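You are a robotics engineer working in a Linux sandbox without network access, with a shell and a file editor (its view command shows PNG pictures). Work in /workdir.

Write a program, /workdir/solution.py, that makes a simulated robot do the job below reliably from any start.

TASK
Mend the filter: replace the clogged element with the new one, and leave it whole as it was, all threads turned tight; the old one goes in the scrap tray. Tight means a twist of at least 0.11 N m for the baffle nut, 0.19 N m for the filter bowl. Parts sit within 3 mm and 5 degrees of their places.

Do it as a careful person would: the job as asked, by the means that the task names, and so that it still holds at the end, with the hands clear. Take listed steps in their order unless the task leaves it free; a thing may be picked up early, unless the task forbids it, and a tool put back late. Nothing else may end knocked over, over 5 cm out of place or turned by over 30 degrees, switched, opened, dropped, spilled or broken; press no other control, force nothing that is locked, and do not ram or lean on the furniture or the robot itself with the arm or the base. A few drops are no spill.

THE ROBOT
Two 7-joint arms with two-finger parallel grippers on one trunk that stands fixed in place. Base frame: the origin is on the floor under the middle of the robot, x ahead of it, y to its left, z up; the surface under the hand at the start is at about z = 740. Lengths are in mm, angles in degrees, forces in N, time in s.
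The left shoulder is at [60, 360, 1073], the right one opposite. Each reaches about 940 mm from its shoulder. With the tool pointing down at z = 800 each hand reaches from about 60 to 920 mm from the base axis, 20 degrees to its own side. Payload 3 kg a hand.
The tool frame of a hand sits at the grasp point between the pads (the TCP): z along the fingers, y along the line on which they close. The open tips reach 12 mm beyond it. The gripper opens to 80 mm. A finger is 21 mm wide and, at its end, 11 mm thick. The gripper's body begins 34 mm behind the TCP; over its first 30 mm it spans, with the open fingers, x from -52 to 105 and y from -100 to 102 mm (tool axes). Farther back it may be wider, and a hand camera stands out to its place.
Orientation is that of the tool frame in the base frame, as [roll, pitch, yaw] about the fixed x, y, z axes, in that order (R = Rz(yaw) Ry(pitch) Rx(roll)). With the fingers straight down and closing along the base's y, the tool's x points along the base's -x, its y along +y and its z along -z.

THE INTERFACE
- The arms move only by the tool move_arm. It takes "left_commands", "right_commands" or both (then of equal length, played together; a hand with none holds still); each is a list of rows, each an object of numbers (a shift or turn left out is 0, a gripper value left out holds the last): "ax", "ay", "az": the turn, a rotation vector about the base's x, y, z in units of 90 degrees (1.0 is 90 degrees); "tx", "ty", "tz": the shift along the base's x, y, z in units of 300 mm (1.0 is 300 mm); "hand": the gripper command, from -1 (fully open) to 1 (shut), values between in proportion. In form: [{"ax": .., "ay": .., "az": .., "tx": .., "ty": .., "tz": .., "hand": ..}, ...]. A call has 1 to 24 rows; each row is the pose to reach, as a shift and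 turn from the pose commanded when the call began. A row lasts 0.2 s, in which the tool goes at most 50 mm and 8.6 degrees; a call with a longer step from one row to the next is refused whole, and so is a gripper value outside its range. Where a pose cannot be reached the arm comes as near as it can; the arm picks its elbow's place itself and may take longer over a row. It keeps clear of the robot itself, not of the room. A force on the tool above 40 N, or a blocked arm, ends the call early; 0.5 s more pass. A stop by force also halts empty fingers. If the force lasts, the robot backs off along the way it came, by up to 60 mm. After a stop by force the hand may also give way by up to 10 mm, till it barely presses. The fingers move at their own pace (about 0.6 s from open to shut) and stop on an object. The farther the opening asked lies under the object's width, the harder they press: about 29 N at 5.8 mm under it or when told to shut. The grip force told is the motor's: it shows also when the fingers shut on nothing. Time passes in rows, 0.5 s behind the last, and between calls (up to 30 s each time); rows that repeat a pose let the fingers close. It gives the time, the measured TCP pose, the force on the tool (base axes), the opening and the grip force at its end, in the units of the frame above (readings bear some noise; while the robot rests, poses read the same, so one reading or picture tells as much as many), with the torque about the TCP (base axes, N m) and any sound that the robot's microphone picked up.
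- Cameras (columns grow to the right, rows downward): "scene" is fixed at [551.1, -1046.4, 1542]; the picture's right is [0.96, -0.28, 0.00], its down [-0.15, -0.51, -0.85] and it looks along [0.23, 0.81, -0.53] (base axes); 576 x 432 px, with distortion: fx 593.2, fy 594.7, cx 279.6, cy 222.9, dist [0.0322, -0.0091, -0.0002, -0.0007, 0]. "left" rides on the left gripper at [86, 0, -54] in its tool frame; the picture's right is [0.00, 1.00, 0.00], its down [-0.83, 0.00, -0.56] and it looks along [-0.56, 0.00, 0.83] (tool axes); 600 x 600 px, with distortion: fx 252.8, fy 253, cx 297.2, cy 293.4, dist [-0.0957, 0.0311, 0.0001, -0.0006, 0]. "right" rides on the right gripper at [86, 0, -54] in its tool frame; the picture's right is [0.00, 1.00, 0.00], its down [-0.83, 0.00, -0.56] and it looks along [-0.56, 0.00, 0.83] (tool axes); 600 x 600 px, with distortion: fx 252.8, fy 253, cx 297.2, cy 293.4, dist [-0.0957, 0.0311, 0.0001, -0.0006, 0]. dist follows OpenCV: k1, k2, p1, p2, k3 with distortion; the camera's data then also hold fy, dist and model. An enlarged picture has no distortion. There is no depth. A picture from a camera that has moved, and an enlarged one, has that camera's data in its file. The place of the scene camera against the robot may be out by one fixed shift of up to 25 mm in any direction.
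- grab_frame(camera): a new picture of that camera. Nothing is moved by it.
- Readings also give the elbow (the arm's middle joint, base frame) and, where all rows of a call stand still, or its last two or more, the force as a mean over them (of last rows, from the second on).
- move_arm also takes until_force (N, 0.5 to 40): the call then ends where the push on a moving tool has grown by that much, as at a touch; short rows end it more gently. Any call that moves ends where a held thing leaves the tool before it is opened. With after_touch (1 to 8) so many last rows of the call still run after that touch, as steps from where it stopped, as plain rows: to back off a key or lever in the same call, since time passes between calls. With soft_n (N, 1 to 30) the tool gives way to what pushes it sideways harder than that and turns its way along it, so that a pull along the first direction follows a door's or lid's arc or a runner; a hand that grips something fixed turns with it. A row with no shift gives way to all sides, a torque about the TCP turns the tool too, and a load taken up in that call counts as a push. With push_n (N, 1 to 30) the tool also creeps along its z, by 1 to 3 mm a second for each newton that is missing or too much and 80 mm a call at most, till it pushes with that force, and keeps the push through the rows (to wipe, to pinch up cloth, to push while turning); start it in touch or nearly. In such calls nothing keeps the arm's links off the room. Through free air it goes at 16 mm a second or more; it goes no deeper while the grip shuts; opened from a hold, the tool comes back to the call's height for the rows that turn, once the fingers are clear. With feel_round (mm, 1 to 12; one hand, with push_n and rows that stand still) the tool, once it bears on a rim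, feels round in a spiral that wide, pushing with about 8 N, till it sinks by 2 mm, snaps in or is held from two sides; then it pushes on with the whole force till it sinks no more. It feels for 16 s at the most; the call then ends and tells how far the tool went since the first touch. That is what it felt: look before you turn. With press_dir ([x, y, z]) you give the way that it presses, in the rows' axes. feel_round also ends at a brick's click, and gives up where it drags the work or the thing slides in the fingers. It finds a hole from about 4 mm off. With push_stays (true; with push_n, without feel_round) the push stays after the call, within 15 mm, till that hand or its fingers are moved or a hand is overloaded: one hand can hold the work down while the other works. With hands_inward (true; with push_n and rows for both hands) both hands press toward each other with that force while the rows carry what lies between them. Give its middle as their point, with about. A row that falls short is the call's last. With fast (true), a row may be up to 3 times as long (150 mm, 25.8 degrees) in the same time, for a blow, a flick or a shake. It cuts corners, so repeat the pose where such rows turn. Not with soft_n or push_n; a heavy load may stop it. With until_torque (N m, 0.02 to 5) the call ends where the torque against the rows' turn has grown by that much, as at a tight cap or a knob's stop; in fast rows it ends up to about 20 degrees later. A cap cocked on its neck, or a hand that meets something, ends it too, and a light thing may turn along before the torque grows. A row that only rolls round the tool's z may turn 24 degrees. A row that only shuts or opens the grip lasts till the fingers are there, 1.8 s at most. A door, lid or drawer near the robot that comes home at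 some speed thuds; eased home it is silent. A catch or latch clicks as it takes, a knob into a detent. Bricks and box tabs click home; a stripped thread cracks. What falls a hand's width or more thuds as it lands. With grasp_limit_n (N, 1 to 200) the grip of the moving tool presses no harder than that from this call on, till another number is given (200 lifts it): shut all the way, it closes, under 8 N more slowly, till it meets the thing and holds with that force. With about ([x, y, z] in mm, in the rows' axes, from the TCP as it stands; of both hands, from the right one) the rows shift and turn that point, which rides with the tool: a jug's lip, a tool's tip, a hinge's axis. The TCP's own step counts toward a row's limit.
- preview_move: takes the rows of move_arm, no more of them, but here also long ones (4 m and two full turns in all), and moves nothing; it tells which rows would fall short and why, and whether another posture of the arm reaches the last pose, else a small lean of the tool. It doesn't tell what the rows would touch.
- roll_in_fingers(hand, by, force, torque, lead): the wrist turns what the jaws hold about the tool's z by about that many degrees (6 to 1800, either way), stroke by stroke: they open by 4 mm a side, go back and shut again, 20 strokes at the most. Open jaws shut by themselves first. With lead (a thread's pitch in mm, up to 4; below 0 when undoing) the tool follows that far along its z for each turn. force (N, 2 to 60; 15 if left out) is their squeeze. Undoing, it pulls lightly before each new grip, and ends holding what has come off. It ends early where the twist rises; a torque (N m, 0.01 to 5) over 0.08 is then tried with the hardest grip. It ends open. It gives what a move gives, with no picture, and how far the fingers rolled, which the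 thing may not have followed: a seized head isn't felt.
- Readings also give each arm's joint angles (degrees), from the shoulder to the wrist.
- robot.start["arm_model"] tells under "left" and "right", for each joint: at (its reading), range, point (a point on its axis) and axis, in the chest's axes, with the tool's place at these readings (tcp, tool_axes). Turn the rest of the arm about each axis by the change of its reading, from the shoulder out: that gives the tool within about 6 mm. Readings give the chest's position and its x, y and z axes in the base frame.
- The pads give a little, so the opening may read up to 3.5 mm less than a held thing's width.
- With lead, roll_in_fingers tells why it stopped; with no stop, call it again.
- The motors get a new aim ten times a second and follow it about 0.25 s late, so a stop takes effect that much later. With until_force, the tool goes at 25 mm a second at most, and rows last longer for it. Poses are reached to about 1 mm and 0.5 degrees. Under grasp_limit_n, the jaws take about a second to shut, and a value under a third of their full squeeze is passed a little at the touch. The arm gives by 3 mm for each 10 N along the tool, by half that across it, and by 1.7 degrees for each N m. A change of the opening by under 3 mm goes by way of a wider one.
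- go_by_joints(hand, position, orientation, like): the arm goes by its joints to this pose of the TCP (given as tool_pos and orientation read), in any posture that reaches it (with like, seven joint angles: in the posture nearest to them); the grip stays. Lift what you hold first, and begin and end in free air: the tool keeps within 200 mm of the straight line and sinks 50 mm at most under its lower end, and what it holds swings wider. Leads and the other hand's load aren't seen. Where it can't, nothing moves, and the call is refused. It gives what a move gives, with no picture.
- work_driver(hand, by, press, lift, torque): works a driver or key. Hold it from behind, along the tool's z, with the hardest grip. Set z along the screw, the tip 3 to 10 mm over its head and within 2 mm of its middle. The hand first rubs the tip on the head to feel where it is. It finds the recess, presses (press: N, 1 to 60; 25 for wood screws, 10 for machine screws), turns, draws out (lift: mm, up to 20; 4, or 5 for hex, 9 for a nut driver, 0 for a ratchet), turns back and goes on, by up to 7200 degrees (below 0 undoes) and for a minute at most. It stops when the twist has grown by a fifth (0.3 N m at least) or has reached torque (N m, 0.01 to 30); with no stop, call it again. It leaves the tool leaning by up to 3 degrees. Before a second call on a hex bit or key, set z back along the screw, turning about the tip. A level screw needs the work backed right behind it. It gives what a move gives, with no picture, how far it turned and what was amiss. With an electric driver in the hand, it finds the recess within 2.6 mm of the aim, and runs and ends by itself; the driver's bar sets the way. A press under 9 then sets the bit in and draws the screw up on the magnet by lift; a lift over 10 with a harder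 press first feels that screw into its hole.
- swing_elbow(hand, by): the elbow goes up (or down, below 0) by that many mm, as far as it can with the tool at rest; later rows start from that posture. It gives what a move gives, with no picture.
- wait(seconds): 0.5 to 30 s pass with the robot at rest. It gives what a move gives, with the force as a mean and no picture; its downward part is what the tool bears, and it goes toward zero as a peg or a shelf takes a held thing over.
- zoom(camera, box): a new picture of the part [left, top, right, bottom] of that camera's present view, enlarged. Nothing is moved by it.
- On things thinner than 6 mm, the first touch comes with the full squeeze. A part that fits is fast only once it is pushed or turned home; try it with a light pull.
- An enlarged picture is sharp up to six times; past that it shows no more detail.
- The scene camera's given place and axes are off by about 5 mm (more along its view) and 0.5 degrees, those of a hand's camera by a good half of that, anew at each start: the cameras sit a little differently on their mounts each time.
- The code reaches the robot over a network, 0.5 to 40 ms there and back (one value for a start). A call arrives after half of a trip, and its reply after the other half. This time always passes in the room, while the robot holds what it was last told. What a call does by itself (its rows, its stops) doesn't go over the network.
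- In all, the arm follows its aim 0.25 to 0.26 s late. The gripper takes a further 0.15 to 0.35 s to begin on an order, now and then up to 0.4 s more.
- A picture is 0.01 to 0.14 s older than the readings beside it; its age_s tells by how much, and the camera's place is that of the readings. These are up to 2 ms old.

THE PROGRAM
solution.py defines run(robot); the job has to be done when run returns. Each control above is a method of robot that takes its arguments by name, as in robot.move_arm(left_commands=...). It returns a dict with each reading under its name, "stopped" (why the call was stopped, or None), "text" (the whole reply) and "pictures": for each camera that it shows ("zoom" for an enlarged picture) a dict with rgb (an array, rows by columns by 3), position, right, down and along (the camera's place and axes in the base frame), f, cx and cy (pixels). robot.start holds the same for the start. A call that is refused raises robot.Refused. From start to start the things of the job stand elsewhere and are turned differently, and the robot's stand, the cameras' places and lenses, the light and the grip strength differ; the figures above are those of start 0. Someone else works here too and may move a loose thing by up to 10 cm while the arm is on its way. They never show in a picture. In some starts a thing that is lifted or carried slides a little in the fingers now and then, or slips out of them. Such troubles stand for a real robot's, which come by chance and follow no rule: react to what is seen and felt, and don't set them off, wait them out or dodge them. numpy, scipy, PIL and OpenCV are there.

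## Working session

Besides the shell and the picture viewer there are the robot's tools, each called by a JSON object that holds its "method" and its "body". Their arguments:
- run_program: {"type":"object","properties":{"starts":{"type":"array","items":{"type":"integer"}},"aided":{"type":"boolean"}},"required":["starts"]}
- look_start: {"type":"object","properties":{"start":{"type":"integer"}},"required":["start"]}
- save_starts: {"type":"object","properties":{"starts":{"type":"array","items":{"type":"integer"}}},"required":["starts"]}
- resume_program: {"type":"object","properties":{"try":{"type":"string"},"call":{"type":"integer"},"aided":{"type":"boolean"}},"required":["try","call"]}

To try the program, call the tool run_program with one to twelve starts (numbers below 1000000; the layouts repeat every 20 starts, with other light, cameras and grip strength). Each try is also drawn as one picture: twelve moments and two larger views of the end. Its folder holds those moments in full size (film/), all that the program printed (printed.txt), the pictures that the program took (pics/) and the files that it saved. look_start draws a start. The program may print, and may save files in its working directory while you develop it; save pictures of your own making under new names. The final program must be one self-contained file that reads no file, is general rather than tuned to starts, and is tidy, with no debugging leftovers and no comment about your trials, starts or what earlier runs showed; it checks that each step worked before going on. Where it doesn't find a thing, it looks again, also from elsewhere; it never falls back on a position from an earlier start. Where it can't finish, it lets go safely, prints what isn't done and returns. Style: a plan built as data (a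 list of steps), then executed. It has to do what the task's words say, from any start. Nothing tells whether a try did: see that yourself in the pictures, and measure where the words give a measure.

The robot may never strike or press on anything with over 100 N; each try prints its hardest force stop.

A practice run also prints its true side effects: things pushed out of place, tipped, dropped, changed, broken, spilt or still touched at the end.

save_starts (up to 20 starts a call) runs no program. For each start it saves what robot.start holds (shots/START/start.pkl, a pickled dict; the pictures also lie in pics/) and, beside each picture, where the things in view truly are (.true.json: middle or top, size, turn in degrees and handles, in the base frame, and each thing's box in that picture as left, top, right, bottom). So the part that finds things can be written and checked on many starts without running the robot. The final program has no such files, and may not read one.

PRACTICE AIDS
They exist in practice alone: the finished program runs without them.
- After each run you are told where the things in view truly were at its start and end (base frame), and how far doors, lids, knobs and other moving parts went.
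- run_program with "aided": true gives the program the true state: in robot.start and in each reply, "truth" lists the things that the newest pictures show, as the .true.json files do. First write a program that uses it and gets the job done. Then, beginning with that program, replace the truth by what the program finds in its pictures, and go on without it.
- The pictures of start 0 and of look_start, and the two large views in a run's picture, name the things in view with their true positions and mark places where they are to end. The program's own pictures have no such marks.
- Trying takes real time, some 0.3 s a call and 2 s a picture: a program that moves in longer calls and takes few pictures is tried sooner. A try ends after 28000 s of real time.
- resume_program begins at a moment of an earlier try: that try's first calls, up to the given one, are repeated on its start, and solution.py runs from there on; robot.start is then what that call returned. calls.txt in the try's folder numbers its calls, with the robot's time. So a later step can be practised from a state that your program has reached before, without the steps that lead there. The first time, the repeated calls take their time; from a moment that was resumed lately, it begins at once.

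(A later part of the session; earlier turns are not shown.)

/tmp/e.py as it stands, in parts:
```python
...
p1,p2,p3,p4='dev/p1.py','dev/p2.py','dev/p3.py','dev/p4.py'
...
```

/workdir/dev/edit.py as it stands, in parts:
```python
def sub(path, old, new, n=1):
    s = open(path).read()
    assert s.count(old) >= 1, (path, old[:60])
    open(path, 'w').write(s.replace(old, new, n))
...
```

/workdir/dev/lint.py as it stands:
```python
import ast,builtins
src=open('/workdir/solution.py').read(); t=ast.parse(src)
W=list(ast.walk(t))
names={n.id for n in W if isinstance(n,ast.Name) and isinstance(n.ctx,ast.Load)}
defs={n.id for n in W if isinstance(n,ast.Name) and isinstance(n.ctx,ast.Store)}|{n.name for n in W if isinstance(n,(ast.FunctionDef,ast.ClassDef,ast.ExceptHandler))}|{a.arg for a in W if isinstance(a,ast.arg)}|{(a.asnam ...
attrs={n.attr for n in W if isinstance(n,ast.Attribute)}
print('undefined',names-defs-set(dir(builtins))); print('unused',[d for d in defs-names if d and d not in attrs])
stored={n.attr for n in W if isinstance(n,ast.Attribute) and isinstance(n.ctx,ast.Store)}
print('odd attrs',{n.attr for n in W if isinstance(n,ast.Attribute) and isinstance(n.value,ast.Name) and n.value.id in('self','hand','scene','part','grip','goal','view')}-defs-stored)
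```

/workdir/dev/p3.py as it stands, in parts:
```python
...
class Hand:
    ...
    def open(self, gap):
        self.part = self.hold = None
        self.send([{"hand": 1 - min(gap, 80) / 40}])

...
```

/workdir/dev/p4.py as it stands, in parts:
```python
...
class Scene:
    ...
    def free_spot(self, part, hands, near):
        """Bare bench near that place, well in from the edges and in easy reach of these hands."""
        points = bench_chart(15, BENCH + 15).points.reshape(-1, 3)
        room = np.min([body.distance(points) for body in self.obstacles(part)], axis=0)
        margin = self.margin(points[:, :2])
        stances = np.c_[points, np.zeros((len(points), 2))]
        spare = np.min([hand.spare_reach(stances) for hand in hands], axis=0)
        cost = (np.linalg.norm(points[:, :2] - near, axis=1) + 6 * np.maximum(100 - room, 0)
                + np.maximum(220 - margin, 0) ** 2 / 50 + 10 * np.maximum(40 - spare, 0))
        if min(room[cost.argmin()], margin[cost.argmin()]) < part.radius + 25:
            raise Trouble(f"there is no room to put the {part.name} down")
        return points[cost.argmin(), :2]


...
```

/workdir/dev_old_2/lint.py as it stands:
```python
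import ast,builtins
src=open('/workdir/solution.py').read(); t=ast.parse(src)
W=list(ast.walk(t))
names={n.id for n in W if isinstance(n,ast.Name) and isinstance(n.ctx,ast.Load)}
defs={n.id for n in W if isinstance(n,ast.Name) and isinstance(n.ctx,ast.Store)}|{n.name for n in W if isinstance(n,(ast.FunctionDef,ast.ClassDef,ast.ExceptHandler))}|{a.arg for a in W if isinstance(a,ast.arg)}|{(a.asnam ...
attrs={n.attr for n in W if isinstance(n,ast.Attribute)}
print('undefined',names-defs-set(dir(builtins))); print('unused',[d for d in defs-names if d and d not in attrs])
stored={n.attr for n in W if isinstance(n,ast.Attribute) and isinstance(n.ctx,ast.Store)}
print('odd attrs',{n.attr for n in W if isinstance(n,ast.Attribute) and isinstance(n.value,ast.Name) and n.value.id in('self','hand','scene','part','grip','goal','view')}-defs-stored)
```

```bash
cd /workdir && sed -n 380,745p dev/p4.py
```

```text
        if loose and not self.look_again(hand, part, 5):
            return False
        grip = self.aim(part, grip)
        hand.settle(raised(grip.stance, over))
        self.scene.lose(part)
        if hand.move(grip.stance, 5, until_force=6):
            raise Trouble(f"the fingers met something on their way to the {part.name}")
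        hand.shut_on(part)
        if not grip.skew and hand.reading("finger_gap") > 2 * part.radius + 1.5:
            raise Trouble(f"the {part.name} sits askew in the fingers")
        hand.part, hand.hold = part, grip.hold
        self.tried.pop()
        return True

    def land(self, hand, goal):
        obstacles = self.scene.obstacles(hand.part, goal.xy)
        stance = landing(hand, hand.part, hand.hold, goal, obstacles, slack=5)[1]
        if stance is None:
            raise Trouble(f"the {hand.part.name} cannot be put down as it is held")
        return stance

    def check_goal(self, hand, goal):
        """The goal, or another in its stead if the tray has been moved or the spot is taken."""
        if goal.kind == "tray":
            self.look_for_tray()
            return self.tray_goal()
        if not is_bare(hand.view(), goal.xy, hand.blinkers()):
            self.scene.furniture.append(Box.standing(goal.xy, (30, 30, 40), 0))
            return goal._replace(xy=self.scene.free_spot(hand.part, [hand], goal.xy))
        return goal

    def put_down(self, hand, goal):
        """Set the held part on the bench or in the tray, by touch, and see how it has come to rest."""
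        part, stance = hand.part, self.land(hand, goal)
        for _ in range(3):
            self.travel(hand, raised(stance, 110 if goal.kind == "tray" else 0))
            checked = self.check_goal(hand, goal)
            if np.linalg.norm(checked.xy - goal.xy) < 8:
                break
            goal, stance = checked, self.land(hand, checked)
        else:
            self.travel(hand, stance)
        hand.move(raised(stance, 50 if goal.kind == "tray" else 25), 15)
        if not hand.move(raised(stance, 10), 5, until_force=4):
            hand.move(raised(stance, -12), 2, until_force=4)
        self.scene.poses[part] = carried(hand.hold, stance)
        hand.let_go()
        self.travel(hand, hand.drawn_in(raised(hand.stance * [1, 1, 1, 1, 0], 80)))
        self.look_again(hand, part, 12)

    def is_down(self, hand, goal):
        """Whether the held part is at the goal's height; the camera tells if it has only slid."""
        if hand.load_pose().foot[2] < goal.floor + 2:
            return True
        part = hand.part
        score, height = self.height_on_filter(hand, part, part.mouth + 4 - part.seat)
        return score > SURE and BENCH + height < goal.floor + 2.5

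    def put_on_filter(self, hand, goal):
        """Lower the held part over the stem until it rests, feeling for the way if it catches."""
        part = hand.part
        resting = stance_for(hand.hold.foot, np.r_[hand.filter_axis, goal.floor], *self.land(hand, goal)[3:])
        above = raised(resting, BENCH + part.mouth + 12 - goal.floor)
        self.travel(hand, above)
        hand.settle(above)
        hand.move(raised(resting, -5), 2.5, until_force=5)
        for feels_left in (2, 1, 0):
            if self.is_down(hand, goal):
                break
            if not feels_left:
                hand.move(above, 5)
                raise Trouble(f"the {part.name} does not go onto the filter")
            hand.follow(np.array([hand.stance] * 3), push_n=8, feel_round=4, press_dir=[0, 0, -1])
        self.scene.stack(part, goal.floor - BENCH)
        hand.let_go()
        hand.move(raised(hand.stance, 25 + part.height - part.grip), 12)
        height = self.inspect(part)
        if abs(BENCH + height - goal.floor) > 3:
            self.scene.stack(part, height)

    def bench_goal(self, part, hands, near, kind="bench", tips=()):
        tips = tips or range(0, part.steady + 1, 8)
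        return Goal(kind, self.scene.free_spot(part, hands, near), BENCH, tips)

    def tray_goal(self):
        return Goal("tray", self.scene.tray[0], BENCH + TRAY_FLOOR, (0, 90))

    def filter_goal(self, part):
        return Goal("filter", self.scene.stand[0], BENCH + part.perch, (0,))

    def stopovers(self, part, pose, goal, nearby):
        """Goals on the bench at which the part gets stood up, changes hands or at least lies free."""
        tip, here = angle_between(pose.axis, UP), middle_of(part, pose)[:2]
        half_way = (104, 116) if part is NUT and tip > 150 else ()
        at_goal = np.array([*goal.xy, BENCH + 100, 0, 0])
        spots = [([hand], here) for hand in self.by_nearness(here) if hand.spare_reach(at_goal) > 10]
        spots = spots * nearby + [(hands, goal.xy) for hands in (self.hands, self.hands[:1], self.hands[1:])]
        for (kind, tips), spot in product((("stopover", half_way), ("shift", (tip,))), spots):
            yield self.bench_goal(part, *spot, kind, tips)

    def empty_hands(self):
        for hand in self.hands:
            if hand.part:
                tips = [*range(0, hand.part.steady + 1, 8), *(tip for tip, _ in hand.part.rests)]
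                self.put_down(hand, self.bench_goal(hand.part, [hand], hand.point[:2], tips=tips))

    def has_arrived(self, part, pose, goal):
        scene, middle = self.scene, middle_of(part, pose)
        if goal.kind == "tray":
            return scene.in_tray(middle)
        if goal.kind == "filter":
            return scene.on_filter(middle) and pose.foot[2] < goal.floor + 3
        return pose.axis[2] > 0.9 and not scene.on_filter(middle, 70) and not scene.in_tray(middle)

    def bring(self, part, make_goal):
        """Take the part to its goal, by way of the bench if it must be stood up or change hands."""
        for round_ in range(8):
            self.empty_hands()
            pose = self.locate(part)
            goal = make_goal(pose)
            if self.has_arrived(part, pose, goal):
                return
            if part.thread and self.scene.on_filter(pose.foot):
                self.unscrew(part)
                continue
            stopovers = self.stopovers(part, pose, goal, nearby=round_ < 3)
            grip, goal = self.choose_grip(part, pose, chain([goal], stopovers))
            if self.take(part, grip):
                (self.put_on_filter if goal.kind == "filter" else self.put_down)(grip.hand, goal)
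        raise Trouble(f"the {part.name} could not be brought to its place")

    # ---- screwing

    def rise(self, part):
        """How far the part is reckoned to stand over its seat."""
        return self.scene.poses[part].foot[2] - BENCH - part.seat

    def on_axis(self, part, rise, yaw):
        """The worker's stance on a part that stands so far over its seat."""
        hand = self.worker
        height = BENCH + part.seat + rise + part.grip + PAD[2]
        return np.array([*hand.filter_axis, height, hand.middle_yaw(hand.filter_axis) + yaw, 0])

    def inspect(self, part):
        """From just over the part on the filter: the height of its foot over the bench."""
        hand = self.worker
        hand.open(part.opening)
        for yaw in (0, -70, 70):
            stance = raised(self.on_axis(part, 0, yaw), 25 + part.height - part.grip)
            if np.linalg.norm(hand.point[:2] - stance[:2]) > 10 or abs(hand.stance[4]) > 2:
                self.travel(hand, stance)
            hand.move(raised(hand.stance, stance[2] - hand.stance[2]), 12)
            hand.settle(stance)
            score, height = self.height_on_filter(hand, part, 14)
            if score > SURE:
                return height
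        self.scene.lose(part)
        raise Trouble(f"the {part.name} is not seen on the filter")

    def regrip(self, part, yaw):
        hand, stance = self.worker, self.on_axis(part, self.rise(part), yaw)
        hand.open(part.width + RELEASE)
        hand.roll(np.r_[hand.stance[:3], stance[3:]])
        if np.linalg.norm(hand.point - stance[:3]) > 1 and hand.move(stance, 5, until_force=8):
            raise Trouble(f"the fingers met something on their way to the {part.name}")
        hand.shut_on(part)
        self.centre_on_grip()

    def centre_on_grip(self):
        """The fingers draw the hand to the true axis along their closing line: note where that is."""
        hand = self.worker
        point, rotation = hand.measured()
        closing = rotation.apply([0, 1, 0])[:2]
        hand.filter_axis = hand.filter_axis + 0.7 * closing * ((point[:2] - hand.filter_axis) @ closing)

    def screw(self, part, degrees, **options):
        """Turn the gripped part, following its thread; above 0 undoes. True if stopped early."""
        hand, start, lead = self.worker, self.worker.stance, part.thread.pitch / 360
        end = np.array([*hand.filter_axis, start[2] + lead * degrees, start[3] + degrees, 0])
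        stopped = hand.roll(end, **options)
        rise = self.rise(part) + lead * (hand.stance[3] - start[3])
        self.scene.stack(part, part.seat + np.clip(rise, 0, part.thread.length))
        return stopped

    def run_down(self, part):
        """Screw the part down in long strokes, to just short of its seat."""
        for _ in range(12):
            to_go = self.rise(part) / part.thread.pitch * 360 - 40
            if to_go < 5:
                return
            self.regrip(part, STROKE / 2)
            if self.screw(part, -min(STROKE, to_go), until_torque=part.thread.aim):
                return

    def nip_up(self, part):
        """Turn the part on by a few degrees at a time. True once it bears the twist aimed at."""
        hand, aim = self.worker, part.thread.aim
        for _ in range(2):
            self.regrip(part, STROKE / 2)
            last_yaw, twists = hand.stance[3] - STROKE, [0, 0, 0]
            while hand.stance[3] > last_yaw and len(twists) < STROKE // 3:
                self.screw(part, -3 if twists[-1] > 0.1 else -8)
                twists.append(hand.reading("wrist_torque")[2])
                if np.mean(twists[-3:]) > aim or twists[-1] > aim + 0.12:
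                    return True
        return False

    def comes_up(self):
        """Whether the gripped part yields to a light pull."""
        hand, start = self.worker, self.worker.stance
        height = hand.measured()[0][2]
        hand.move(raised(start, 6.5), 1, until_force=6)
        if hand.measured()[0][2] > height + 3:
            return True
        hand.move(start, 2)
        return False

    def lift_off(self, part):
        """Draw the freed part straight up, clear of the thread."""
        hand = self.worker
        self.scene.lose(part)
        hand.part, hand.hold = part, Pose(PAD + part.grip * UP, -UP)
        if hand.move(raised(hand.stance, 10), 4, until_force=12):
            raise Trouble(f"the {part.name} is caught on the filter")

    # ---- the steps

    def survey(self):
        chart, views = bench_chart(), []
        for hand in self.hands:
            hand.move(np.array([660.0, 200 * hand.side, BENCH + 280, 0, 0]))
        for hand in self.hands:
            view = hand.view()
            tones, seen = chart.draw(view, hand.blinkers())
            hand.grey = hand.grey + np.median(tones[seen], axis=0)
            views.append((View(view.picture, hand.mount, hand.grey), hand.blinkers()))

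        def drawings(hidden):
            return [chart.draw(view, own + hidden) for view, own in views]

        scene = self.scene
        scene.furniture = find_board(chart, drawings([]))
        beside_board = drawings(scene.furniture)
        scene.furniture += find_binders(chart, beside_board)
        scene.corners = find_bench(chart, beside_board)
        scene.place_stand(*self.search("filter", np.array([760.0, 0]), self.spot_stand))
        self.worker = min(self.hands[::-1], key=lambda hand: round(
            np.linalg.norm(hand.shoulder[:2] - scene.stand[0]) / 30))
        self.look_for_tray()
        self.locate(NEW)

    def measure_filter(self):
        self.measure_stand(self.worker)

    def unscrew(self, part):
        """Undo the part and lift it; one that rests on its thread is first turned in a little."""
        thread = part.thread
        if not self.scene.on_filter(self.locate(part).foot):
            return
        self.seated_at.setdefault(part, self.inspect(part))
        jammed = self.rise(part) > thread.length - 0.5
        for _ in range(int((thread.length / thread.pitch + 3) * 360 / STROKE)):
            if jammed:
                self.scene.stack(part, part.perch)
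                self.regrip(part, 0)
                self.screw(part, -STROKE / 2, until_torque=thread.aim)
            self.regrip(part, -STROKE / 2)
            guard = {"until_torque": 0.5} if self.rise(part) > thread.pitch else {}
            jammed = self.screw(part, STROKE, **guard)
            self.centre_on_grip()
            if self.rise(part) > thread.length - 0.1 and self.comes_up():
                self.lift_off(part)
                return
        raise Trouble(f"the {part.name} does not come off")

    def set_aside(self, part):
        self.bring(part, lambda pose: self.bench_goal(part, [self.worker], pose.foot[:2]))

    def scrap(self, part):
        self.look_for_tray()
        self.bring(part, lambda pose: self.tray_goal())

    def fit(self, part):
        self.bring(part, lambda pose: self.filter_goal(part))

    def tighten(self, part):
        self.fit(part)
        if not self.scene.on_filter(self.worker.point, 3):
            self.inspect(part)
        self.run_down(part)
        tight = self.nip_up(part)
        counted, seen = self.rise(part), self.inspect(part) - self.seated_at[part]
        if seen > (1.5 if counted > part.thread.pitch or not tight else 3.5):
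            self.scene.stack(part, part.seat + min(seen, part.thread.length))
            self.unscrew(part)
            raise Trouble(f"the {part.name} did not run down to its seat and was taken off again")
        if not tight:
            raise Trouble(f"the {part.name} is not yet tight")
        self.scene.stack(part, part.seat)

    def withdraw(self):
        for hand in self.hands:
            self.rise_clear(hand)
            self.go_over(hand, self.parking(hand))

    # ---- trouble

    def back_off(self):
        """Open and lift each hand that carries nothing, or a thing that the stem keeps safe."""
        for hand in self.hands:
            if hand.part:
                foot = hand.load_pose().foot
                if not self.scene.on_filter(foot) or foot[2] > BENCH + hand.part.mouth - 2:
                    continue
                self.scene.last_seen[hand.part] = foot[:2]
            if hand.reading("finger_gap") < 60:
                hand.open(max(hand.reading("finger_gap") + RELEASE, 40))
            self.rise_clear(hand)

    def attempt(self, title, action, *parts):
        try:
            action(self, *parts)
            return True
        except (Trouble, Slip, self.robot.Refused) as trouble:
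            print(f"{title}: {trouble}")
            if isinstance(trouble, Slip):
                self.scene.last_seen[trouble.part] = trouble.xy
            with suppress(Trouble, self.robot.Refused):
                self.back_off()
            return False

    def carry_out(self, step):
        return any(self.attempt(step.title, step.action, *step.parts) for _ in range(TRIES))

    def give_up(self):
        self.attempt("put down what is held", Job.empty_hands)
        self.attempt("draw the hands clear", Job.withdraw)


Step = namedtuple("Step", "title action parts", defaults=[()])

PLAN = [
    Step("look over the bench", Job.survey),
    Step("measure where the filter stands", Job.measure_filter),
    Step("unscrew the filter bowl", Job.unscrew, [BOWL]),
    Step("set the filter bowl aside", Job.set_aside, [BOWL]),
    Step("unscrew the baffle nut", Job.unscrew, [NUT]),
    Step("set the baffle nut aside", Job.set_aside, [NUT]),
    Step("put the clogged element in the scrap tray", Job.scrap, [OLD]),
    Step("put the new element on the stem", Job.fit, [NEW]),
    Step("put the baffle nut on", Job.fit, [NUT]),
    Step("screw the baffle nut tight", Job.tighten, [NUT]),
    Step("put the filter bowl on", Job.fit, [BOWL]),
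    Step("screw the filter bowl tight", Job.tighten, [BOWL]),
    Step("draw the hands clear", Job.withdraw),
]


def run(robot):
    job = Job(robot)
    for number, step in enumerate(PLAN):
        if not job.carry_out(step):
            job.give_up()
            print("Not done: " + "; ".join(left.title for left in PLAN[number:]) + ".")
            return
    print("The filter is mended.")
```

```bash
cd /workdir && cat dev/build.sh dev/log.py dev/s.sh dev/plan.py dev/plan2.py dev/x3.py dev/cfg.py dev/edit.py; ls; ls runs 2>/dev/null | tail
```

```text
#!/bin/sh
# build.sh final | dev [extra]
cd /workdir
cat dev/p1.py dev/p2.py dev/p3.py dev/p4.py > solution.py
[ "$1" = dev ] && cat dev/log.py $2 >> solution.py
python3 -m py_compile solution.py && rm -rf __pycache__ && wc -l solution.py


# ---- development logging (not part of the final program)
import pickle, traceback, time as _time
np.set_printoptions(suppress=True, precision=1, linewidth=200)
_LOG = open('log.txt', 'w')
_S = dict(t=0, truth={}, n=0, pic=None, job=None)
def L(*a): print('%6.1f' % _S['t'], *a, file=_LOG, flush=True)
class Spy:
    def __init__(s, r): s._r = r; s.start = r.start; s.Refused = r.Refused
    def __getattr__(s, name):
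        def f(**k):
            _S['n'] += 1
            if _S['n'] > 850 or _S['t'] > 1200: raise RuntimeError('dev cap')
            try: r = getattr(s._r, name)(**k)
            except s.Refused as e: L('REFUSED', name, e); raise
            _S['t'] = r.get('time_s', _S['t'])
            for t in r.get('truth') or []: _S['truth'][t['name']] = t
            if name == 'preview_move' and 'short' in r['text']: L('PREVIEW', r['text'][:200])
            if name == 'zoom': _S['pic'] = _S['n']
            if name == 'move_arm':
                h = 'left' if 'left_commands' in k else 'right'; rows = k[h + '_commands']
                ex = ' | '.join(l for l in r['text'].split('\n') if not l.startswith(('left', 'right', 'chest', 'time_s')))
                L('  .', _S['n'], h[0], len(rows), 'H%.2f' % rows[0]['hand'] if 'hand' in rows[0] else '', {a: b for a, b in k.items() if 'comm' not in a} or '', r[h + '_tool_pos'], r[h + '_orientation'], 'F', r[h + '_wrist_force'], 'T', r[h + '_wrist_torque'][2], 'gap', r[h + '_finger_gap'], ex[:260] if ex.count('|') or r['stopped'] or 'sound' in ex else '')
            return r
        return f
def _true(part):
    t = _S['truth'].get(part.name)
    return t and (np.array(t['centre']), t['tilt'])
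def _err(part, pose):
    t = _true(part); c = pose.foot + pose.axis * part.height / 2
    return 'at %s tip %.0f' % (c, angle_between(pose.axis, UP)) + (' err %s truetilt %s' % (c - t[0], t[1]) if t else '')
def _wrap(cls, name, after):
    f = getattr(cls, name)
    def g(*a, **k):
        t0 = _time.process_time(); r = f(*a, **k); L(name, after(r, *a, **k), 'cpu %.1f' % (_time.process_time() - t0)); return r
    setattr(cls, name, g)
_wrap(Job, 'examine', lambda r, j, h, p, xy, s: '%s pic %s %.2f %s' % (p.name, _S['pic'], r[0], _err(p, r[1])))
_wrap(Job, 'height_on_filter', lambda r, j, h, p, *a: '%s pic %s %.2f rise %.2f %s' % (p.name, _S['pic'], r[0], r[1] - p.seat, _true(p)))
_wrap(Job, 'is_down', lambda r, j, h, g: '%s foot %.1f true %s' % (r, h.load_pose().foot[2] - g.floor, _true(h.part)))
_wrap(Job, 'tighten', lambda r, j, p: 'done')
_wrap(Job, 'nip_up', lambda r, j, p: '%s rise %.2f yaw %.0f' % (r, j.rise(p), j.worker.stance[3] - j.worker.middle_yaw(j.worker.filter_axis)))
_wrap(Job, 'measure_stand', lambda r, j, h: '%s %s %s' % (h.name, h.mount, h.filter_axis))
_wrap(Job, 'choose_grip', lambda r, *a: '%s %s slant %.0f skew %d -> %s %s' % (r[0].hand.name, r[0].stance, slant_of(r[0].hold), r[0].skew, r[1].kind, r[1].xy))
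_wrap(Job, 'check_goal', lambda r, *a: '%s %s' % (r.kind, r.xy))
_wrap(Job, 'unscrew', lambda r, j, p: j.worker.filter_axis)
_wrap(Hand, 'can_reach', lambda r, h, s: '%s %s %s' % (r, s[1], s[4]))
_wrap(Job, 'survey', lambda r, j: '%s %s %s' % (j.scene.stand, j.scene.tray, [(b.centre, b.half, heading(b.axes[:, 0])) for b in j.scene.furniture]))
PLAN = [s._replace(action=getattr(Job, s.action.__name__)) for s in PLAN]
_view = Hand.view; _META = {}
def _v(h, *a):
    v = _view(h, *a); p, R = h.measured()
    _META[_S['n']] = dict(hand=h.name, mount=h.mount, grey=h.grey, point=p, rot=R.as_rotvec(), gap=h.reading('finger_gap'), truth=dict(_S['truth']), part=h.part and h.part.name, hold=h.hold and tuple(h.hold), axis=h.filter_axis)
    return v
Hand.view = _v
_co = Job.carry_out
def _carry(j, step):
    L('STEP', step.title); _S['job'] = j
    return _co(j, step)
Job.carry_out = _carry
_print = print
def print(*a, **k):
    if 'file' not in k: L('SAY', *a)
    _print(*a, **k)
_run = run
def run(robot):
    try: _run(Spy(robot))
    except Exception: L(traceback.format_exc()); _print(traceback.format_exc()[-700:])
    L('END'); pickle.dump(_META, open('meta.pkl', 'wb'))
#!/bin/sh
# s.sh RUN [from-time] [to-time]: the log without the moves
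grep -v "^ *[0-9.]*   \. " runs/$1/log.txt | awk -v a=${2:-0} -v b=${3:-99999} '$1>=a && $1<=b' | sed 's/ cpu [0-9.]*$//; s/array//g; s/  */ /g' | cut -c1-${4:-170}
import pickle,json,time,glob
exec(''.join(open(f'dev/p{i}.py').read() for i in (1,2,3,4)))
np.set_printoptions(suppress=True,precision=0,linewidth=200)
class Rb: pass
def world(i):
    r=Rb(); r.preview_move=lambda **k:{}; r.start=pickle.load(open(f'shots/{i}/start.pkl','rb')); j=Job(r); T={}
    for f in glob.glob(f'shots/{i}/**/*.true.json',recursive=True):
        d=json.load(open(f)); d=d['things'] if isinstance(d,dict) else d
        for t in d: T[t['name']]=t
    c=np.array(T['filter bowl']['centre'][:2]); s=j.scene
    j.make_way=lambda h:None
    s.stand=(c,0); s.tray=(c+[40,220],0); s.corners=(np.array([564,c[1]-640]),np.array([1140,c[1]+640]))
    ch=bench_chart(); D=[]
    for h in j.hands:
        p=r.start['pictures'][h.name]; K=np.array([[p['f'],0,p['cx']],[0,p['f'],p['cy']],[0,0,1]]); p=dict(p,rgb=cv2.undistort(p['rgb'],K,np.array(p['dist'])))
        t,se=ch.draw(View(p),h.blinkers()); D.append((t-np.median(t[se],0),se))
    s.furniture=find_board(ch,D)
    for p in (BOWL,NUT,OLD): s.poses[p]=Pose(np.r_[c,BENCH+p.seat],UP)
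    s.poses[NEW]=Pose(np.r_[T['new element']['centre'][:2],BENCH],UP)
    j.worker=min(j.hands[::-1],key=lambda h:round(np.linalg.norm(h.shoulder[:2]-c)/30))
    return j,c
def show(j,p,g):
    (h,st,hold,sk),g=j.choose_grip(p,j.scene.poses[p],chain([g],j.stopovers(p,j.scene.poses[p],g,True))); ld=landing(h,p,hold,g,j.scene.obstacles(p,g.xy))
    return '%s %s->%s %s room %.0f'%(h.name[0],st[3:],g.kind,ld[1][3:],clearance(st[None],hand_skin(p.opening),j.scene.obstacles(p,j.scene.poses[p].foot))[0][0])
if __name__=='__main__':
  for i in range(20):
    j,c=world(i); s=j.scene; t=time.time(); o=[]
    for p in (BOWL,NUT):
        xy=s.free_spot(p,[j.worker],c); s.poses[p]=Pose(np.r_[xy,BENCH],UP); o.append(xy)
    a=show(j,OLD,j.tray_goal()); s.poses.pop(OLD)
    print(i,c[1],j.worker.name[0],*o,'old',a,'new',s.poses[NEW].foot[:2],show(j,NEW,j.filter_goal(NEW)),round(time.time()-t,1))
exec(open('/workdir/dev/plan.py').read().split("def show")[0])
import time,sys
def chainplan(j,p):
    out=[]; s=j.scene
    for k in range(6):
        pose=s.poses[p]
        try: grip,g=j.choose_grip(p,pose,chain([j.filter_goal(p)],j.stopovers(p,pose,j.filter_goal(p),k<3)))
        except Trouble as e: return out+['FAIL']
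        ld=landing(grip.hand,p,grip.hold,g,s.obstacles(p,g.xy))[1]; new=carried(grip.hold,ld); tip=angle_between(new.axis,UP)
        out.append('%s%d/%d>%s%d t%d'%(grip.hand.name[0],grip.stance[4],grip.skew,g.kind[:2],ld[4],round(tip)))
        if g.kind=='filter': return out
        t,z=min(p.rests,key=lambda r:abs(r[0]-tip)-(25 if r[0]==0 else 0)); ax=direction(t,heading(new.axis)+grip.skew*0)
        s.poses[p]=Pose(np.r_[g.xy-p.grip*ax[:2],BENCH+z],ax)
    return out+['LOOP']
def one(seed):
    rng=np.random.default_rng(seed); j,c=world(seed%20); s=j.scene
    p,rest=((NEW,1),(NUT,1),(NUT,2),(BOWL,1),(NEW,0),(BOWL,0))[seed%6]
    for q in (BOWL,NUT,OLD,NEW): s.poses.pop(q)
    if p is not BOWL: s.poses[BOWL]=Pose(np.r_[s.free_spot(BOWL,[j.worker],c),BENCH],UP)
    while True:
        xy=c+rng.normal(0,100,2); tip,z=p.rests[rest]; ax=direction(tip,rng.uniform(0,360))
        pose=Pose(np.r_[xy-p.height/2*ax[:2],s.floor_at(xy)+z],ax)
        pts=np.concatenate([d.skin(8) for d in solids(p,pose)])
        if min(b.distance(pts).min() for b in s.obstacles())>-0.5 and s.margin(xy)>0: break
    s.poses[p]=pose; t=time.time(); r=chainplan(j,p)
    return '%3d %-11s %3d rel %s h %4d y %d: %s %.0fs'%(seed,p.name,tip,xy-c,heading(ax),c[1],' | '.join(r),time.time()-t)
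if __name__=='__main__':
    from multiprocessing import Pool
    with Pool() as P:
        R=P.map(one,range(int(sys.argv[1]),int(sys.argv[2])),1)
    bad=[r for r in R if 'FAIL' in r or 'LOOP' in r]
    print('\n'.join(R[:18])); print(len(bad),'of',len(R)); print('\n'.join(bad))
# forced drops while carrying (development test of the recovery)
_rng = np.random.default_rng(0); _D = dict(left=None)
_follow = Hand.follow
def _f(h, path, **o):
    global _rng
    if _D['left'] is None:
        seed = int(abs(h.robot.start['left_tool_pos'][0]) * 10 + abs(h.robot.start['right_tool_pos'][1]) * 1000)
        _rng = np.random.default_rng(seed); _D['left'] = _DROPS(_rng); _D['who'] = list(_rng.choice(_WHO, _D['left'])); L('DROPS', _D['who'])
    if h.part and not o and len(path) >= 3 and h.part.name in _D['who'] and np.linalg.norm(path[-1, :2] - h.stance[:2]) > 40 and _rng.random() < 0.6:
        _D['who'].remove(h.part.name)
        k = int(_rng.integers(0, len(path) - 1)); leg = path[:min(k + 3, 24)]; rows = h.rows(leg)
        for r in rows[k:]: r['hand'] = 1 - (h.part.width + 14) / 40
        h.send(rows); h.adopt_measured(leg[-1, 3]); h.send([{'hand': 1}]); L('FORCED DROP', h.part.name, h.point)
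        h.check_load()
        return _follow(h, spaced([h.stance, path[-1]], 30, 8))
    return _follow(h, path, **o)
Hand.follow = _f
_DROPS = lambda rng: int(rng.integers(0, 3))
_WHO = ['baffle nut', 'baffle nut', 'filter bowl', 'new element', 'clogged element']
def sub(path, old, new, n=1):
    s = open(path).read()
    assert s.count(old) >= 1, (path, old[:60])
    open(path, 'w').write(s.replace(old, new, n))
def between(path, a, b, new):
    s = open(path).read(); i = s.index(a); j = s.index(b, i)
    open(path, 'w').write(s[:i] + new + s[j:])
dev
dev_old_1
dev_old_2
pics
runs
shots
solution.py
start0
017_start205
017_start206
017_start208
017_start209
017_start210
017_start211
017_start212
018_start201
019_start201
020_start201
```

```bash
cd /workdir; python3 dev/plan.py
```

```text
0 -100.0 r [ 730. -255.] [ 760. -375.] old l [-40. -16.]->tray [  0. -16.] room 24 new [ 836. -291.] r [20.  0.]->filter [70.  0.] room 21 6.5
1 -250.0 r [ 790. -420.] [ 760. -540.] old r [50. -8.]->tray [ 0. -8.] room 25 new [ 847. -281.] r [10.  0.]->filter [50.  0.] room 4 6.1
2 0.0 r [ 760. -270.] [ 715. -150.] old l [-70.  -8.]->tray [ 0. -8.] room 25 new [ 818. -172.] r [30. -8.]->filter [70. -8.] room 19 7.0
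3 -150.0 r [ 790. -420.] [ 760. -540.] old r [ 60. -24.]->tray [ 20. -24.] room 23 new [ 767. -306.] r [60.  0.]->filter [60.  0.] room 22 4.9
4 50.0 l [790. 435.] [775. 165.] old l [-70.   0.]->tray [-0.  0.] room 26 new [ 795. -237.] r [50. -8.]->filter [30. -8.] room 150 6.5
5 -100.0 r [ 790. -360.] [ 760. -480.] old l [-40. -16.]->tray [  0. -16.] room 24 new [ 774. -250.] r [60.  0.]->filter [70.  0.] room 21 5.7
6 0.0 r [ 775. -135.] [ 805. -300.] old l [-70.  -8.]->tray [ 0. -8.] room 25 new [ 731. -219.] r [60. -8.]->filter [70. -8.] room 28 5.5
7 0.0 r [ 775. -165.] [ 805. -285.] old l [-70.  -8.]->tray [-0. -8.] room 25 new [663.  48.] r [10. -8.]->filter [70. -8.] room 28 5.9
8 0.0 r [ 790. -315.] [ 760. -120.] old l [-70.  -8.]->tray [-0. -8.] room 25 new [ 773. -197.] r [70. -8.]->filter [70. -8.] room 19 6.1
9 -150.0 r [ 790. -375.] [ 760. -495.] old r [ 60. -24.]->tray [ 20. -24.] room 23 new [ 767. -259.] r [70. -8.]->filter [60. -8.] room 21 7.0
10 -50.0 r [ 730. -210.] [ 790. -330.] old l [-30.  -8.]->tray [ 0. -8.] room 25 new [ 834. -226.] r [160.   8.]->filter [100.   8.] room 21 6.9
11 -50.0 r [ 775. -330.] [ 790. -180.] old l [-30.  -8.]->tray [ 0. -8.] room 25 new [ 725. -232.] r [80.  0.]->filter [70.  0.] room 21 7.0
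12 50.0 l [790. 435.] [775. 165.] old l [-70.   0.]->tray [0. 0.] room 26 new [794. -94.] r [60. -8.]->filter [30. -8.] room 35 6.7
13 -150.0 r [ 775. -315.] [ 775. -435.] old r [ 60. -24.]->tray [ 20. -24.] room 23 new [ 708. -184.] r [ 10. -16.]->filter [ 60. -16.] room 6 11.7
14 -100.0 r [ 790. -390.] [ 700. -255.] old l [-40. -16.]->tray [ -0. -16.] room 24 new [ 804. -278.] r [50.  0.]->filter [70.  0.] room 24 6.4
15 -50.0 r [ 745. -210.] [ 775. -330.] old l [-30.  -8.]->tray [ 0. -8.] room 25 new [ 847. -242.] r [150.   8.]->filter [100.   8.] room 23 7.2
16 -100.0 r [ 790. -270.] [ 760. -390.] old l [-40. -16.]->tray [ -0. -16.] room 24 new [ 666. -261.] r [40.  0.]->filter [70.  0.] room 27 5.8
17 50.0 l [790. 435.] [775. 165.] old l [-70.   0.]->tray [0. 0.] room 26 new [758. -33.] r [ 90. -16.]->filter [ 80. -16.] room 13 8.1
18 -100.0 r [ 790. -270.] [ 760. -390.] old l [-40. -16.]->tray [  0. -16.] room 24 new [709.   2.] r [90.  8.]->filter [70.  8.] room 22 6.7
19 -50.0 r [ 775. -210.] [ 805. -330.] old l [-30.  -8.]->tray [ 0. -8.] room 25 new [ 668. -285.] r [50.  0.]->filter [70.  0.] room 49 6.2
```

```bash
cd /workdir && python3 - <<'E'
exec(open('dev/edit.py').read())
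sub('dev/p4.py','''6 * np.maximum(100 - room, 0)
                + np.maximum(220 - margin, 0) ** 2 / 50 + 10''','''5 * np.maximum(90 - room, 0)
                + np.maximum(200 - margin, 0) ** 2 / 80 + 10''')
E
python3 dev/plan.py; nproc
```

```text
0 -100.0 r [ 730. -255.] [ 775. -375.] old l [-40. -16.]->tray [  0. -16.] room 24 new [ 836. -291.] r [20.  0.]->filter [70.  0.] room 21 6.6
1 -250.0 r [ 760. -405.] [ 775. -525.] old r [50. -8.]->tray [ 0. -8.] room 25 new [ 847. -281.] r [10.  0.]->filter [50.  0.] room 4 8.4
2 0.0 r [ 715. -150.] [ 760. -255.] old l [-70.  -8.]->tray [ 0. -8.] room 25 new [ 818. -172.] r [150.   8.]->filter [150.   8.] room 21 9.2
3 -150.0 r [ 790. -405.] [670. -15.] old r [ 60. -24.]->tray [ 20. -24.] room 23 new [ 767. -306.] r [70.  8.]->filter [60.  8.] room 22 7.9
4 50.0 l [670. 195.] [670. -75.] old l [-70.   0.]->tray [-0.  0.] room 26 new [ 795. -237.] r [50. -8.]->filter [30. -8.] room 97 7.5
5 -100.0 r [ 805. -345.] [ 670. -240.] old l [-40. -16.]->tray [  0. -16.] room 24 new [ 774. -250.] r [70.  8.]->filter [70.  8.] room 22 7.4
6 0.0 r [ 760. -135.] [ 805. -285.] old l [-70.  -8.]->tray [ 0. -8.] room 25 new [ 731. -219.] r [70. -8.]->filter [70. -8.] room 22 7.7
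7 0.0 r [ 760. -150.] [ 775. -270.] old l [-70.  -8.]->tray [-0. -8.] room 25 new [663.  48.] r [10. -8.]->filter [70. -8.] room 28 7.2
8 0.0 r [ 685. -150.] [ 760. -120.] old l [-70.  -8.]->tray [-0. -8.] room 25 new [ 773. -197.] r [120.  -8.]->filter [70. -8.] room 27 7.9
9 -150.0 r [ 775. -360.] [670. -15.] old r [ 60. -24.]->tray [ 20. -24.] room 23 new [ 767. -259.] r [60.  0.]->filter [60.  0.] room 13 9.4
10 -50.0 r [ 730. -210.] [ 775. -315.] old l [-30.  -8.]->tray [ 0. -8.] room 25 new [ 834. -226.] r [160.   8.]->filter [100.   8.] room 21 7.1
11 -50.0 r [ 790. -180.] [ 790. -315.] old l [-30.  -8.]->tray [ 0. -8.] room 25 new [ 725. -232.] r [40. -8.]->filter [70. -8.] room 17 7.6
12 50.0 l [670. 195.] [670. -75.] old l [-70.   0.]->tray [0. 0.] room 26 new [794. -94.] r [60. -8.]->filter [30. -8.] room 35 5.4
13 -150.0 r [ 760. -300.] [ 775. -420.] old r [ 60. -24.]->tray [ 20. -24.] room 23 new [ 708. -184.] r [  0. -24.]->filter [ 60. -24.] room 9 10.6
14 -100.0 r [ 700. -255.] [ 745. -360.] old l [-40. -16.]->tray [ -0. -16.] room 24 new [ 804. -278.] r [20.  0.]->filter [70.  0.] room 21 5.8
15 -50.0 r [ 745. -210.] [ 775. -330.] old l [-30.  -8.]->tray [ 0. -8.] room 25 new [ 847. -242.] r [150.   8.]->filter [100.   8.] room 23 7.3
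16 -100.0 r [ 775. -255.] [ 775. -375.] old l [-40. -16.]->tray [ -0. -16.] room 24 new [ 666. -261.] r [30.  0.]->filter [70.  0.] room 29 5.7
17 50.0 l [670. 195.] [670. -75.] old l [-70.   0.]->tray [0. 0.] room 26 new [758. -33.] r [ 90. -16.]->filter [ 80. -16.] room 13 8.5
18 -100.0 r [ 760. -255.] [ 805. -360.] old l [-40. -16.]->tray [  0. -16.] room 24 new [709.   2.] r [90.  8.]->filter [70.  8.] room 22 6.5
19 -50.0 r [ 760. -210.] [ 805. -315.] old l [-30.  -8.]->tray [ 0. -8.] room 25 new [ 668. -285.] r [50.  0.]->filter [70.  0.] room 43 6.7
2
```

```bash
cd /workdir && dev/build.sh dev && python3 dev/lint.py
```

```text
1602 solution.py
undefined set()
unused ['_', '__getattr__']
odd attrs {'_replace'}
```

{"method": "run_program", "body": {"starts": [213,214,215,216,217,218,219,220,221,222,223,224], "aided": true}}

```text
start 213: the program ran to its end; ended at 516 s after 301 calls; force stops 0; side effects: none; picture: runs/021_start213/film.png
truly, at the start (base frame, mm): new element middle [708.0, -184.0, 756.0], turned 170.0 degrees; baffle nut middle [765.0, -150.0, 856.0], turned -90.0 degrees; filter bowl middle [765.0, -150.0, 852.0], turned -90.0 degrees; clogged element middle [765.0, -150.0, 832.0], turned -90.0 degrees; scrap tray top [805.0, 70.0, 744.0], turned -90.0 degrees; scrap tray middle [805.0, 70.0, 757.0], turned -90.0 degrees
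truly, at the end (base frame, mm): new element middle [765.0, -149.0, 832.0], turned 79.0 degrees; baffle nut middle [765.0, -150.0, 856.0], turned 107.0 degrees; filter bowl middle [765.0, -150.0, 852.0], turned 137.0 degrees; clogged element middle [806.0, 68.0, 760.0], turned -143.0 degrees; scrap tray top [805.0, 70.0, 744.0], turned -90.0 degrees
The filter is mended.

start 214: the program ran to its end; ended at 510 s after 295 calls; force stops 0; side effects: none; picture: runs/021_start214/film.png
truly, at the start (base frame, mm): new element middle [804.0, -278.0, 756.0], turned 44.0 degrees; baffle nut middle [765.0, -100.0, 856.0], turned -90.0 degrees; filter bowl middle [765.0, -100.0, 852.0], turned -90.0 degrees; clogged element middle [765.0, -100.0, 832.0], turned -90.0 degrees; scrap tray top [805.0, 120.0, 744.0], turned -90.0 degrees
truly, at the end (base frame, mm): new element middle [765.0, -101.0, 832.0], turned 114.0 degrees; baffle nut middle [765.0, -100.0, 856.0], turned 35.0 degrees; filter bowl middle [765.0, -100.0, 852.0], turned 176.0 degrees; clogged element middle [801.0, 118.0, 760.0], turned -45.0 degrees; scrap tray top [805.0, 120.0, 744.0], turned -90.0 degrees
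set the filter bowl aside: the filter bowl slipped out of the fingers
The filter is mended.

start 215: the program ran to its end; ended at 507 s after 297 calls; force stops 0; side effects: none; picture: runs/021_start215/film.png
truly, at the start (base frame, mm): new element middle [847.0, -242.0, 756.0], turned 175.0 degrees; baffle nut middle [765.0, -50.0, 856.0], turned -90.0 degrees; filter bowl middle [765.0, -50.0, 852.0], turned -90.0 degrees; clogged element middle [765.0, -50.0, 832.0], turned -90.0 degrees; scrap tray top [805.0, 170.0, 744.0], turned -90.0 degrees
truly, at the end (base frame, mm): new element middle [766.0, -50.0, 832.0], turned 95.0 degrees; baffle nut middle [765.0, -50.0, 856.0], turned 26.0 degrees; filter bowl middle [765.0, -50.0, 852.0], turned 145.0 degrees; clogged element middle [805.0, 168.0, 760.0], turned -60.0 degrees; scrap tray top [805.0, 170.0, 744.0], turned -90.0 degrees
The filter is mended.

start 216: the program ran to its end; ended at 369 s after 222 calls; force stops 0; side effects: none; picture: runs/021_start216/film.png
truly, at the start (base frame, mm): new element middle [666.0, -261.0, 756.0], turned -17.0 degrees; baffle nut middle [765.0, -100.0, 856.0], turned -90.0 degrees; filter bowl middle [765.0, -100.0, 852.0], turned -90.0 degrees; clogged element middle [765.0, -100.0, 832.0], turned -90.0 degrees; scrap tray top [805.0, 120.0, 744.0], turned -90.0 degrees
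truly, at the end (base frame, mm): new element middle [742.0, -364.0, 756.0], turned 44.0 degrees; baffle nut middle [684.0, 30.0, 748.0], turned 64.0 degrees; filter bowl middle [776.0, -495.0, 790.0], turned 4.0 degrees; clogged element middle [805.0, 120.0, 760.0], turned -50.0 degrees; scrap tray top [805.0, 120.0, 744.0], turned -90.0 degrees
put the new element on the stem: the new element slipped out of the fingers
put the new element on the stem: the new element lies where no hand can take it
put the new element on the stem: the new element lies where no hand can take it
put the new element on the stem: the new element lies where no hand can take it
put the new element on the stem: the new element lies where no hand can take it
put the new element on the stem: the new element lies where no hand can take it
put the new element on the stem: the new element lies where no hand can take it
Not done: put the new element on the stem; put the baffle nut on; screw the baffle nut tight; put the filter bowl on; screw the filter bowl tight; draw the hands clear.

start 217: the program ran to its end; ended at 651 s after 388 calls; force stops 0; side effects: none; picture: runs/021_start217/film.png
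truly, at the start (base frame, mm): new element middle [758.0, -33.0, 756.0], turned 99.0 degrees; baffle nut middle [765.0, 50.0, 856.0], turned -90.0 degrees; filter bowl middle [765.0, 50.0, 852.0], turned -90.0 degrees; clogged element middle [765.0, 50.0, 832.0], turned -90.0 degrees; scrap tray top [805.0, 270.0, 744.0], turned -90.0 degrees
truly, at the end (base frame, mm): new element middle [765.0, 49.0, 832.0], turned 89.0 degrees; baffle nut middle [765.0, 50.0, 856.0], turned -81.0 degrees; filter bowl middle [765.0, 50.0, 852.0], turned 43.0 degrees; clogged element middle [805.0, 268.0, 760.0], turned -20.0 degrees; scrap tray top [805.0, 270.0, 744.0], turned -90.0 degrees; scrap tray middle [805.0, 270.0, 757.0], turned -90.0 degrees
set the filter bowl aside: the filter bowl slipped out of the fingers
set the filter bowl aside: the filter bowl slipped out of the fingers
set the filter bowl aside: the filter bowl lies where no hand can take it
set the filter bowl aside: the filter bowl lies where no hand can take it
put the baffle nut on: the baffle nut slipped out of the fingers
The filter is mended.

start 218: the program ran to its end; ended at 509 s after 303 calls; force stops 0; side effects: none; picture: runs/021_start218/film.png
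truly, at the start (base frame, mm): new element middle [709.0, 2.0, 756.0], turned 62.0 degrees; baffle nut middle [765.0, -100.0, 856.0], turned -90.0 degrees; filter bowl middle [765.0, -100.0, 852.0], turned -90.0 degrees; clogged element middle [765.0, -100.0, 832.0], turned -90.0 degrees; scrap tray top [805.0, 120.0, 744.0], turned -90.0 degrees
truly, at the end (base frame, mm): new element middle [765.0, -99.0, 832.0], turned 42.0 degrees; baffle nut middle [765.0, -100.0, 856.0], turned 35.0 degrees; filter bowl middle [765.0, -100.0, 852.0], turned 144.0 degrees; clogged element middle [807.0, 119.0, 760.0], turned -50.0 degrees; scrap tray top [805.0, 120.0, 744.0], turned -90.0 degrees
The filter is mended.

start 219: the program ran to its end; ended at 678 s after 415 calls; force stops 0; side effects: none; picture: runs/021_start219/film.png
truly, at the start (base frame, mm): new element middle [668.0, -285.0, 756.0], turned -174.0 degrees; baffle nut middle [765.0, -50.0, 856.0], turned -90.0 degrees; filter bowl middle [765.0, -50.0, 852.0], turned -90.0 degrees; clogged element middle [765.0, -50.0, 832.0], turned -90.0 degrees; scrap tray top [805.0, 170.0, 744.0], turned -90.0 degrees
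truly, at the end (base frame, mm): new element middle [766.0, -50.0, 832.0], turned -155.0 degrees; baffle nut middle [765.0, -50.0, 856.0], turned 126.0 degrees; filter bowl middle [765.0, -50.0, 852.0], turned -177.0 degrees; clogged element middle [809.0, 168.0, 760.0], turned -59.0 degrees; scrap tray top [805.0, 170.0, 744.0], turned -90.0 degrees
put the filter bowl on: the filter bowl slipped out of the fingers
The filter is mended.

start 220: the program ran to its end; ended at 530 s after 310 calls; force stops 0; side effects: none; picture: runs/021_start220/film.png
truly, at the start (base frame, mm): new element middle [836.0, -291.0, 756.0], turned 19.0 degrees; baffle nut middle [765.0, -100.0, 856.0], turned -90.0 degrees; filter bowl middle [765.0, -100.0, 852.0], turned -90.0 degrees; clogged element middle [765.0, -100.0, 832.0], turned -90.0 degrees; scrap tray top [805.0, 120.0, 744.0], turned -90.0 degrees
truly, at the end (base frame, mm): new element middle [765.0, -100.0, 832.0], turned -82.0 degrees; baffle nut middle [765.0, -100.0, 856.0], turned 37.0 degrees; filter bowl middle [765.0, -100.0, 852.0], turned 49.0 degrees; clogged element middle [808.0, 116.0, 760.0], turned -48.0 degrees; scrap tray top [805.0, 120.0, 744.0], turned -90.0 degrees
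The filter is mended.

start 221: the program ran to its end; ended at 503 s after 308 calls; force stops 0; side effects: none; picture: runs/021_start221/film.png
truly, at the start (base frame, mm): new element middle [847.0, -281.0, 756.0], turned -88.0 degrees; baffle nut middle [765.0, -250.0, 856.0], turned -90.0 degrees; filter bowl middle [765.0, -250.0, 852.0], turned -90.0 degrees; clogged element middle [765.0, -250.0, 832.0], turned -90.0 degrees; scrap tray top [805.0, -30.0, 744.0], turned -90.0 degrees
truly, at the end (base frame, mm): new element middle [765.0, -249.0, 832.0], turned -49.0 degrees; baffle nut middle [765.0, -250.0, 856.0], turned -44.0 degrees; filter bowl middle [765.0, -250.0, 852.0], turned 135.0 degrees; clogged element middle [806.0, -33.0, 760.0], turned -140.0 degrees; scrap tray top [805.0, -30.0, 744.0], turned -90.0 degrees
put the new element on the stem: the new element lies where no hand can take it
The filter is mended.

start 222: the program ran to its end; ended at 524 s after 309 calls; force stops 0; side effects: none; picture: runs/021_start222/film.png
truly, at the start (base frame, mm): new element middle [818.0, -172.0, 756.0], turned -26.0 degrees; baffle nut middle [765.0, 0.0, 856.0], turned -90.0 degrees; filter bowl middle [765.0, 0.0, 852.0], turned -90.0 degrees; clogged element middle [765.0, 0.0, 832.0], turned -90.0 degrees; scrap tray top [805.0, 220.0, 744.0], turned -90.0 degrees; scrap tray middle [805.0, 220.0, 757.0], turned -90.0 degrees
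truly, at the end (base frame, mm): new element middle [766.0, 0.0, 832.0], turned -56.0 degrees; baffle nut middle [765.0, 0.0, 856.0], turned 133.0 degrees; filter bowl middle [765.0, 0.0, 852.0], turned 133.0 degrees; clogged element middle [810.0, 220.0, 760.0], turned -20.0 degrees; scrap tray top [805.0, 220.0, 744.0], turned -90.0 degrees; scrap tray middle [805.0, 220.0, 757.0], turned -90.0 degrees
The filter is mended.

start 223: the program ran to its end; ended at 508 s after 301 calls; force stops 0; side effects: none; picture: runs/021_start223/film.png
truly, at the start (base frame, mm): new element middle [767.0, -306.0, 756.0], turned -76.0 degrees; baffle nut middle [765.0, -150.0, 856.0], turned -90.0 degrees; filter bowl middle [765.0, -150.0, 852.0], turned -90.0 degrees; clogged element middle [765.0, -150.0, 832.0], turned -90.0 degrees; scrap tray top [805.0, 70.0, 744.0], turned -90.0 degrees; scrap tray middle [805.0, 70.0, 757.0], turned -90.0 degrees
truly, at the end (base frame, mm): new element middle [765.0, -150.0, 832.0], turned -75.0 degrees; baffle nut middle [765.0, -150.0, 856.0], turned 27.0 degrees; filter bowl middle [765.0, -150.0, 852.0], turned 140.0 degrees; clogged element middle [803.0, 68.0, 760.0], turned -140.0 degrees; scrap tray top [805.0, 70.0, 744.0], turned -90.0 degrees
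The filter is mended.

start 224: the program ran to its end; ended at 530 s after 310 calls; force stops 0; side effects: none; picture: runs/021_start224/film.png
truly, at the start (base frame, mm): new element middle [795.0, -237.0, 756.0], turned -141.0 degrees; baffle nut middle [765.0, 50.0, 856.0], turned -90.0 degrees; filter bowl middle [765.0, 50.0, 852.0], turned -90.0 degrees; clogged element middle [765.0, 50.0, 832.0], turned -90.0 degrees; scrap tray top [805.0, 270.0, 744.0], turned -90.0 degrees
truly, at the end (base frame, mm): new element middle [764.0, 50.0, 832.0], turned -162.0 degrees; baffle nut middle [765.0, 50.0, 856.0], turned 76.0 degrees; filter bowl middle [765.0, 50.0, 852.0], turned 137.0 degrees; clogged element middle [806.0, 271.0, 760.0], turned -19.0 degrees; scrap tray top [805.0, 270.0, 744.0], turned -90.0 degrees; scrap tray middle [805.0, 270.0, 757.0], turned -90.0 degrees
The filter is mended.
```

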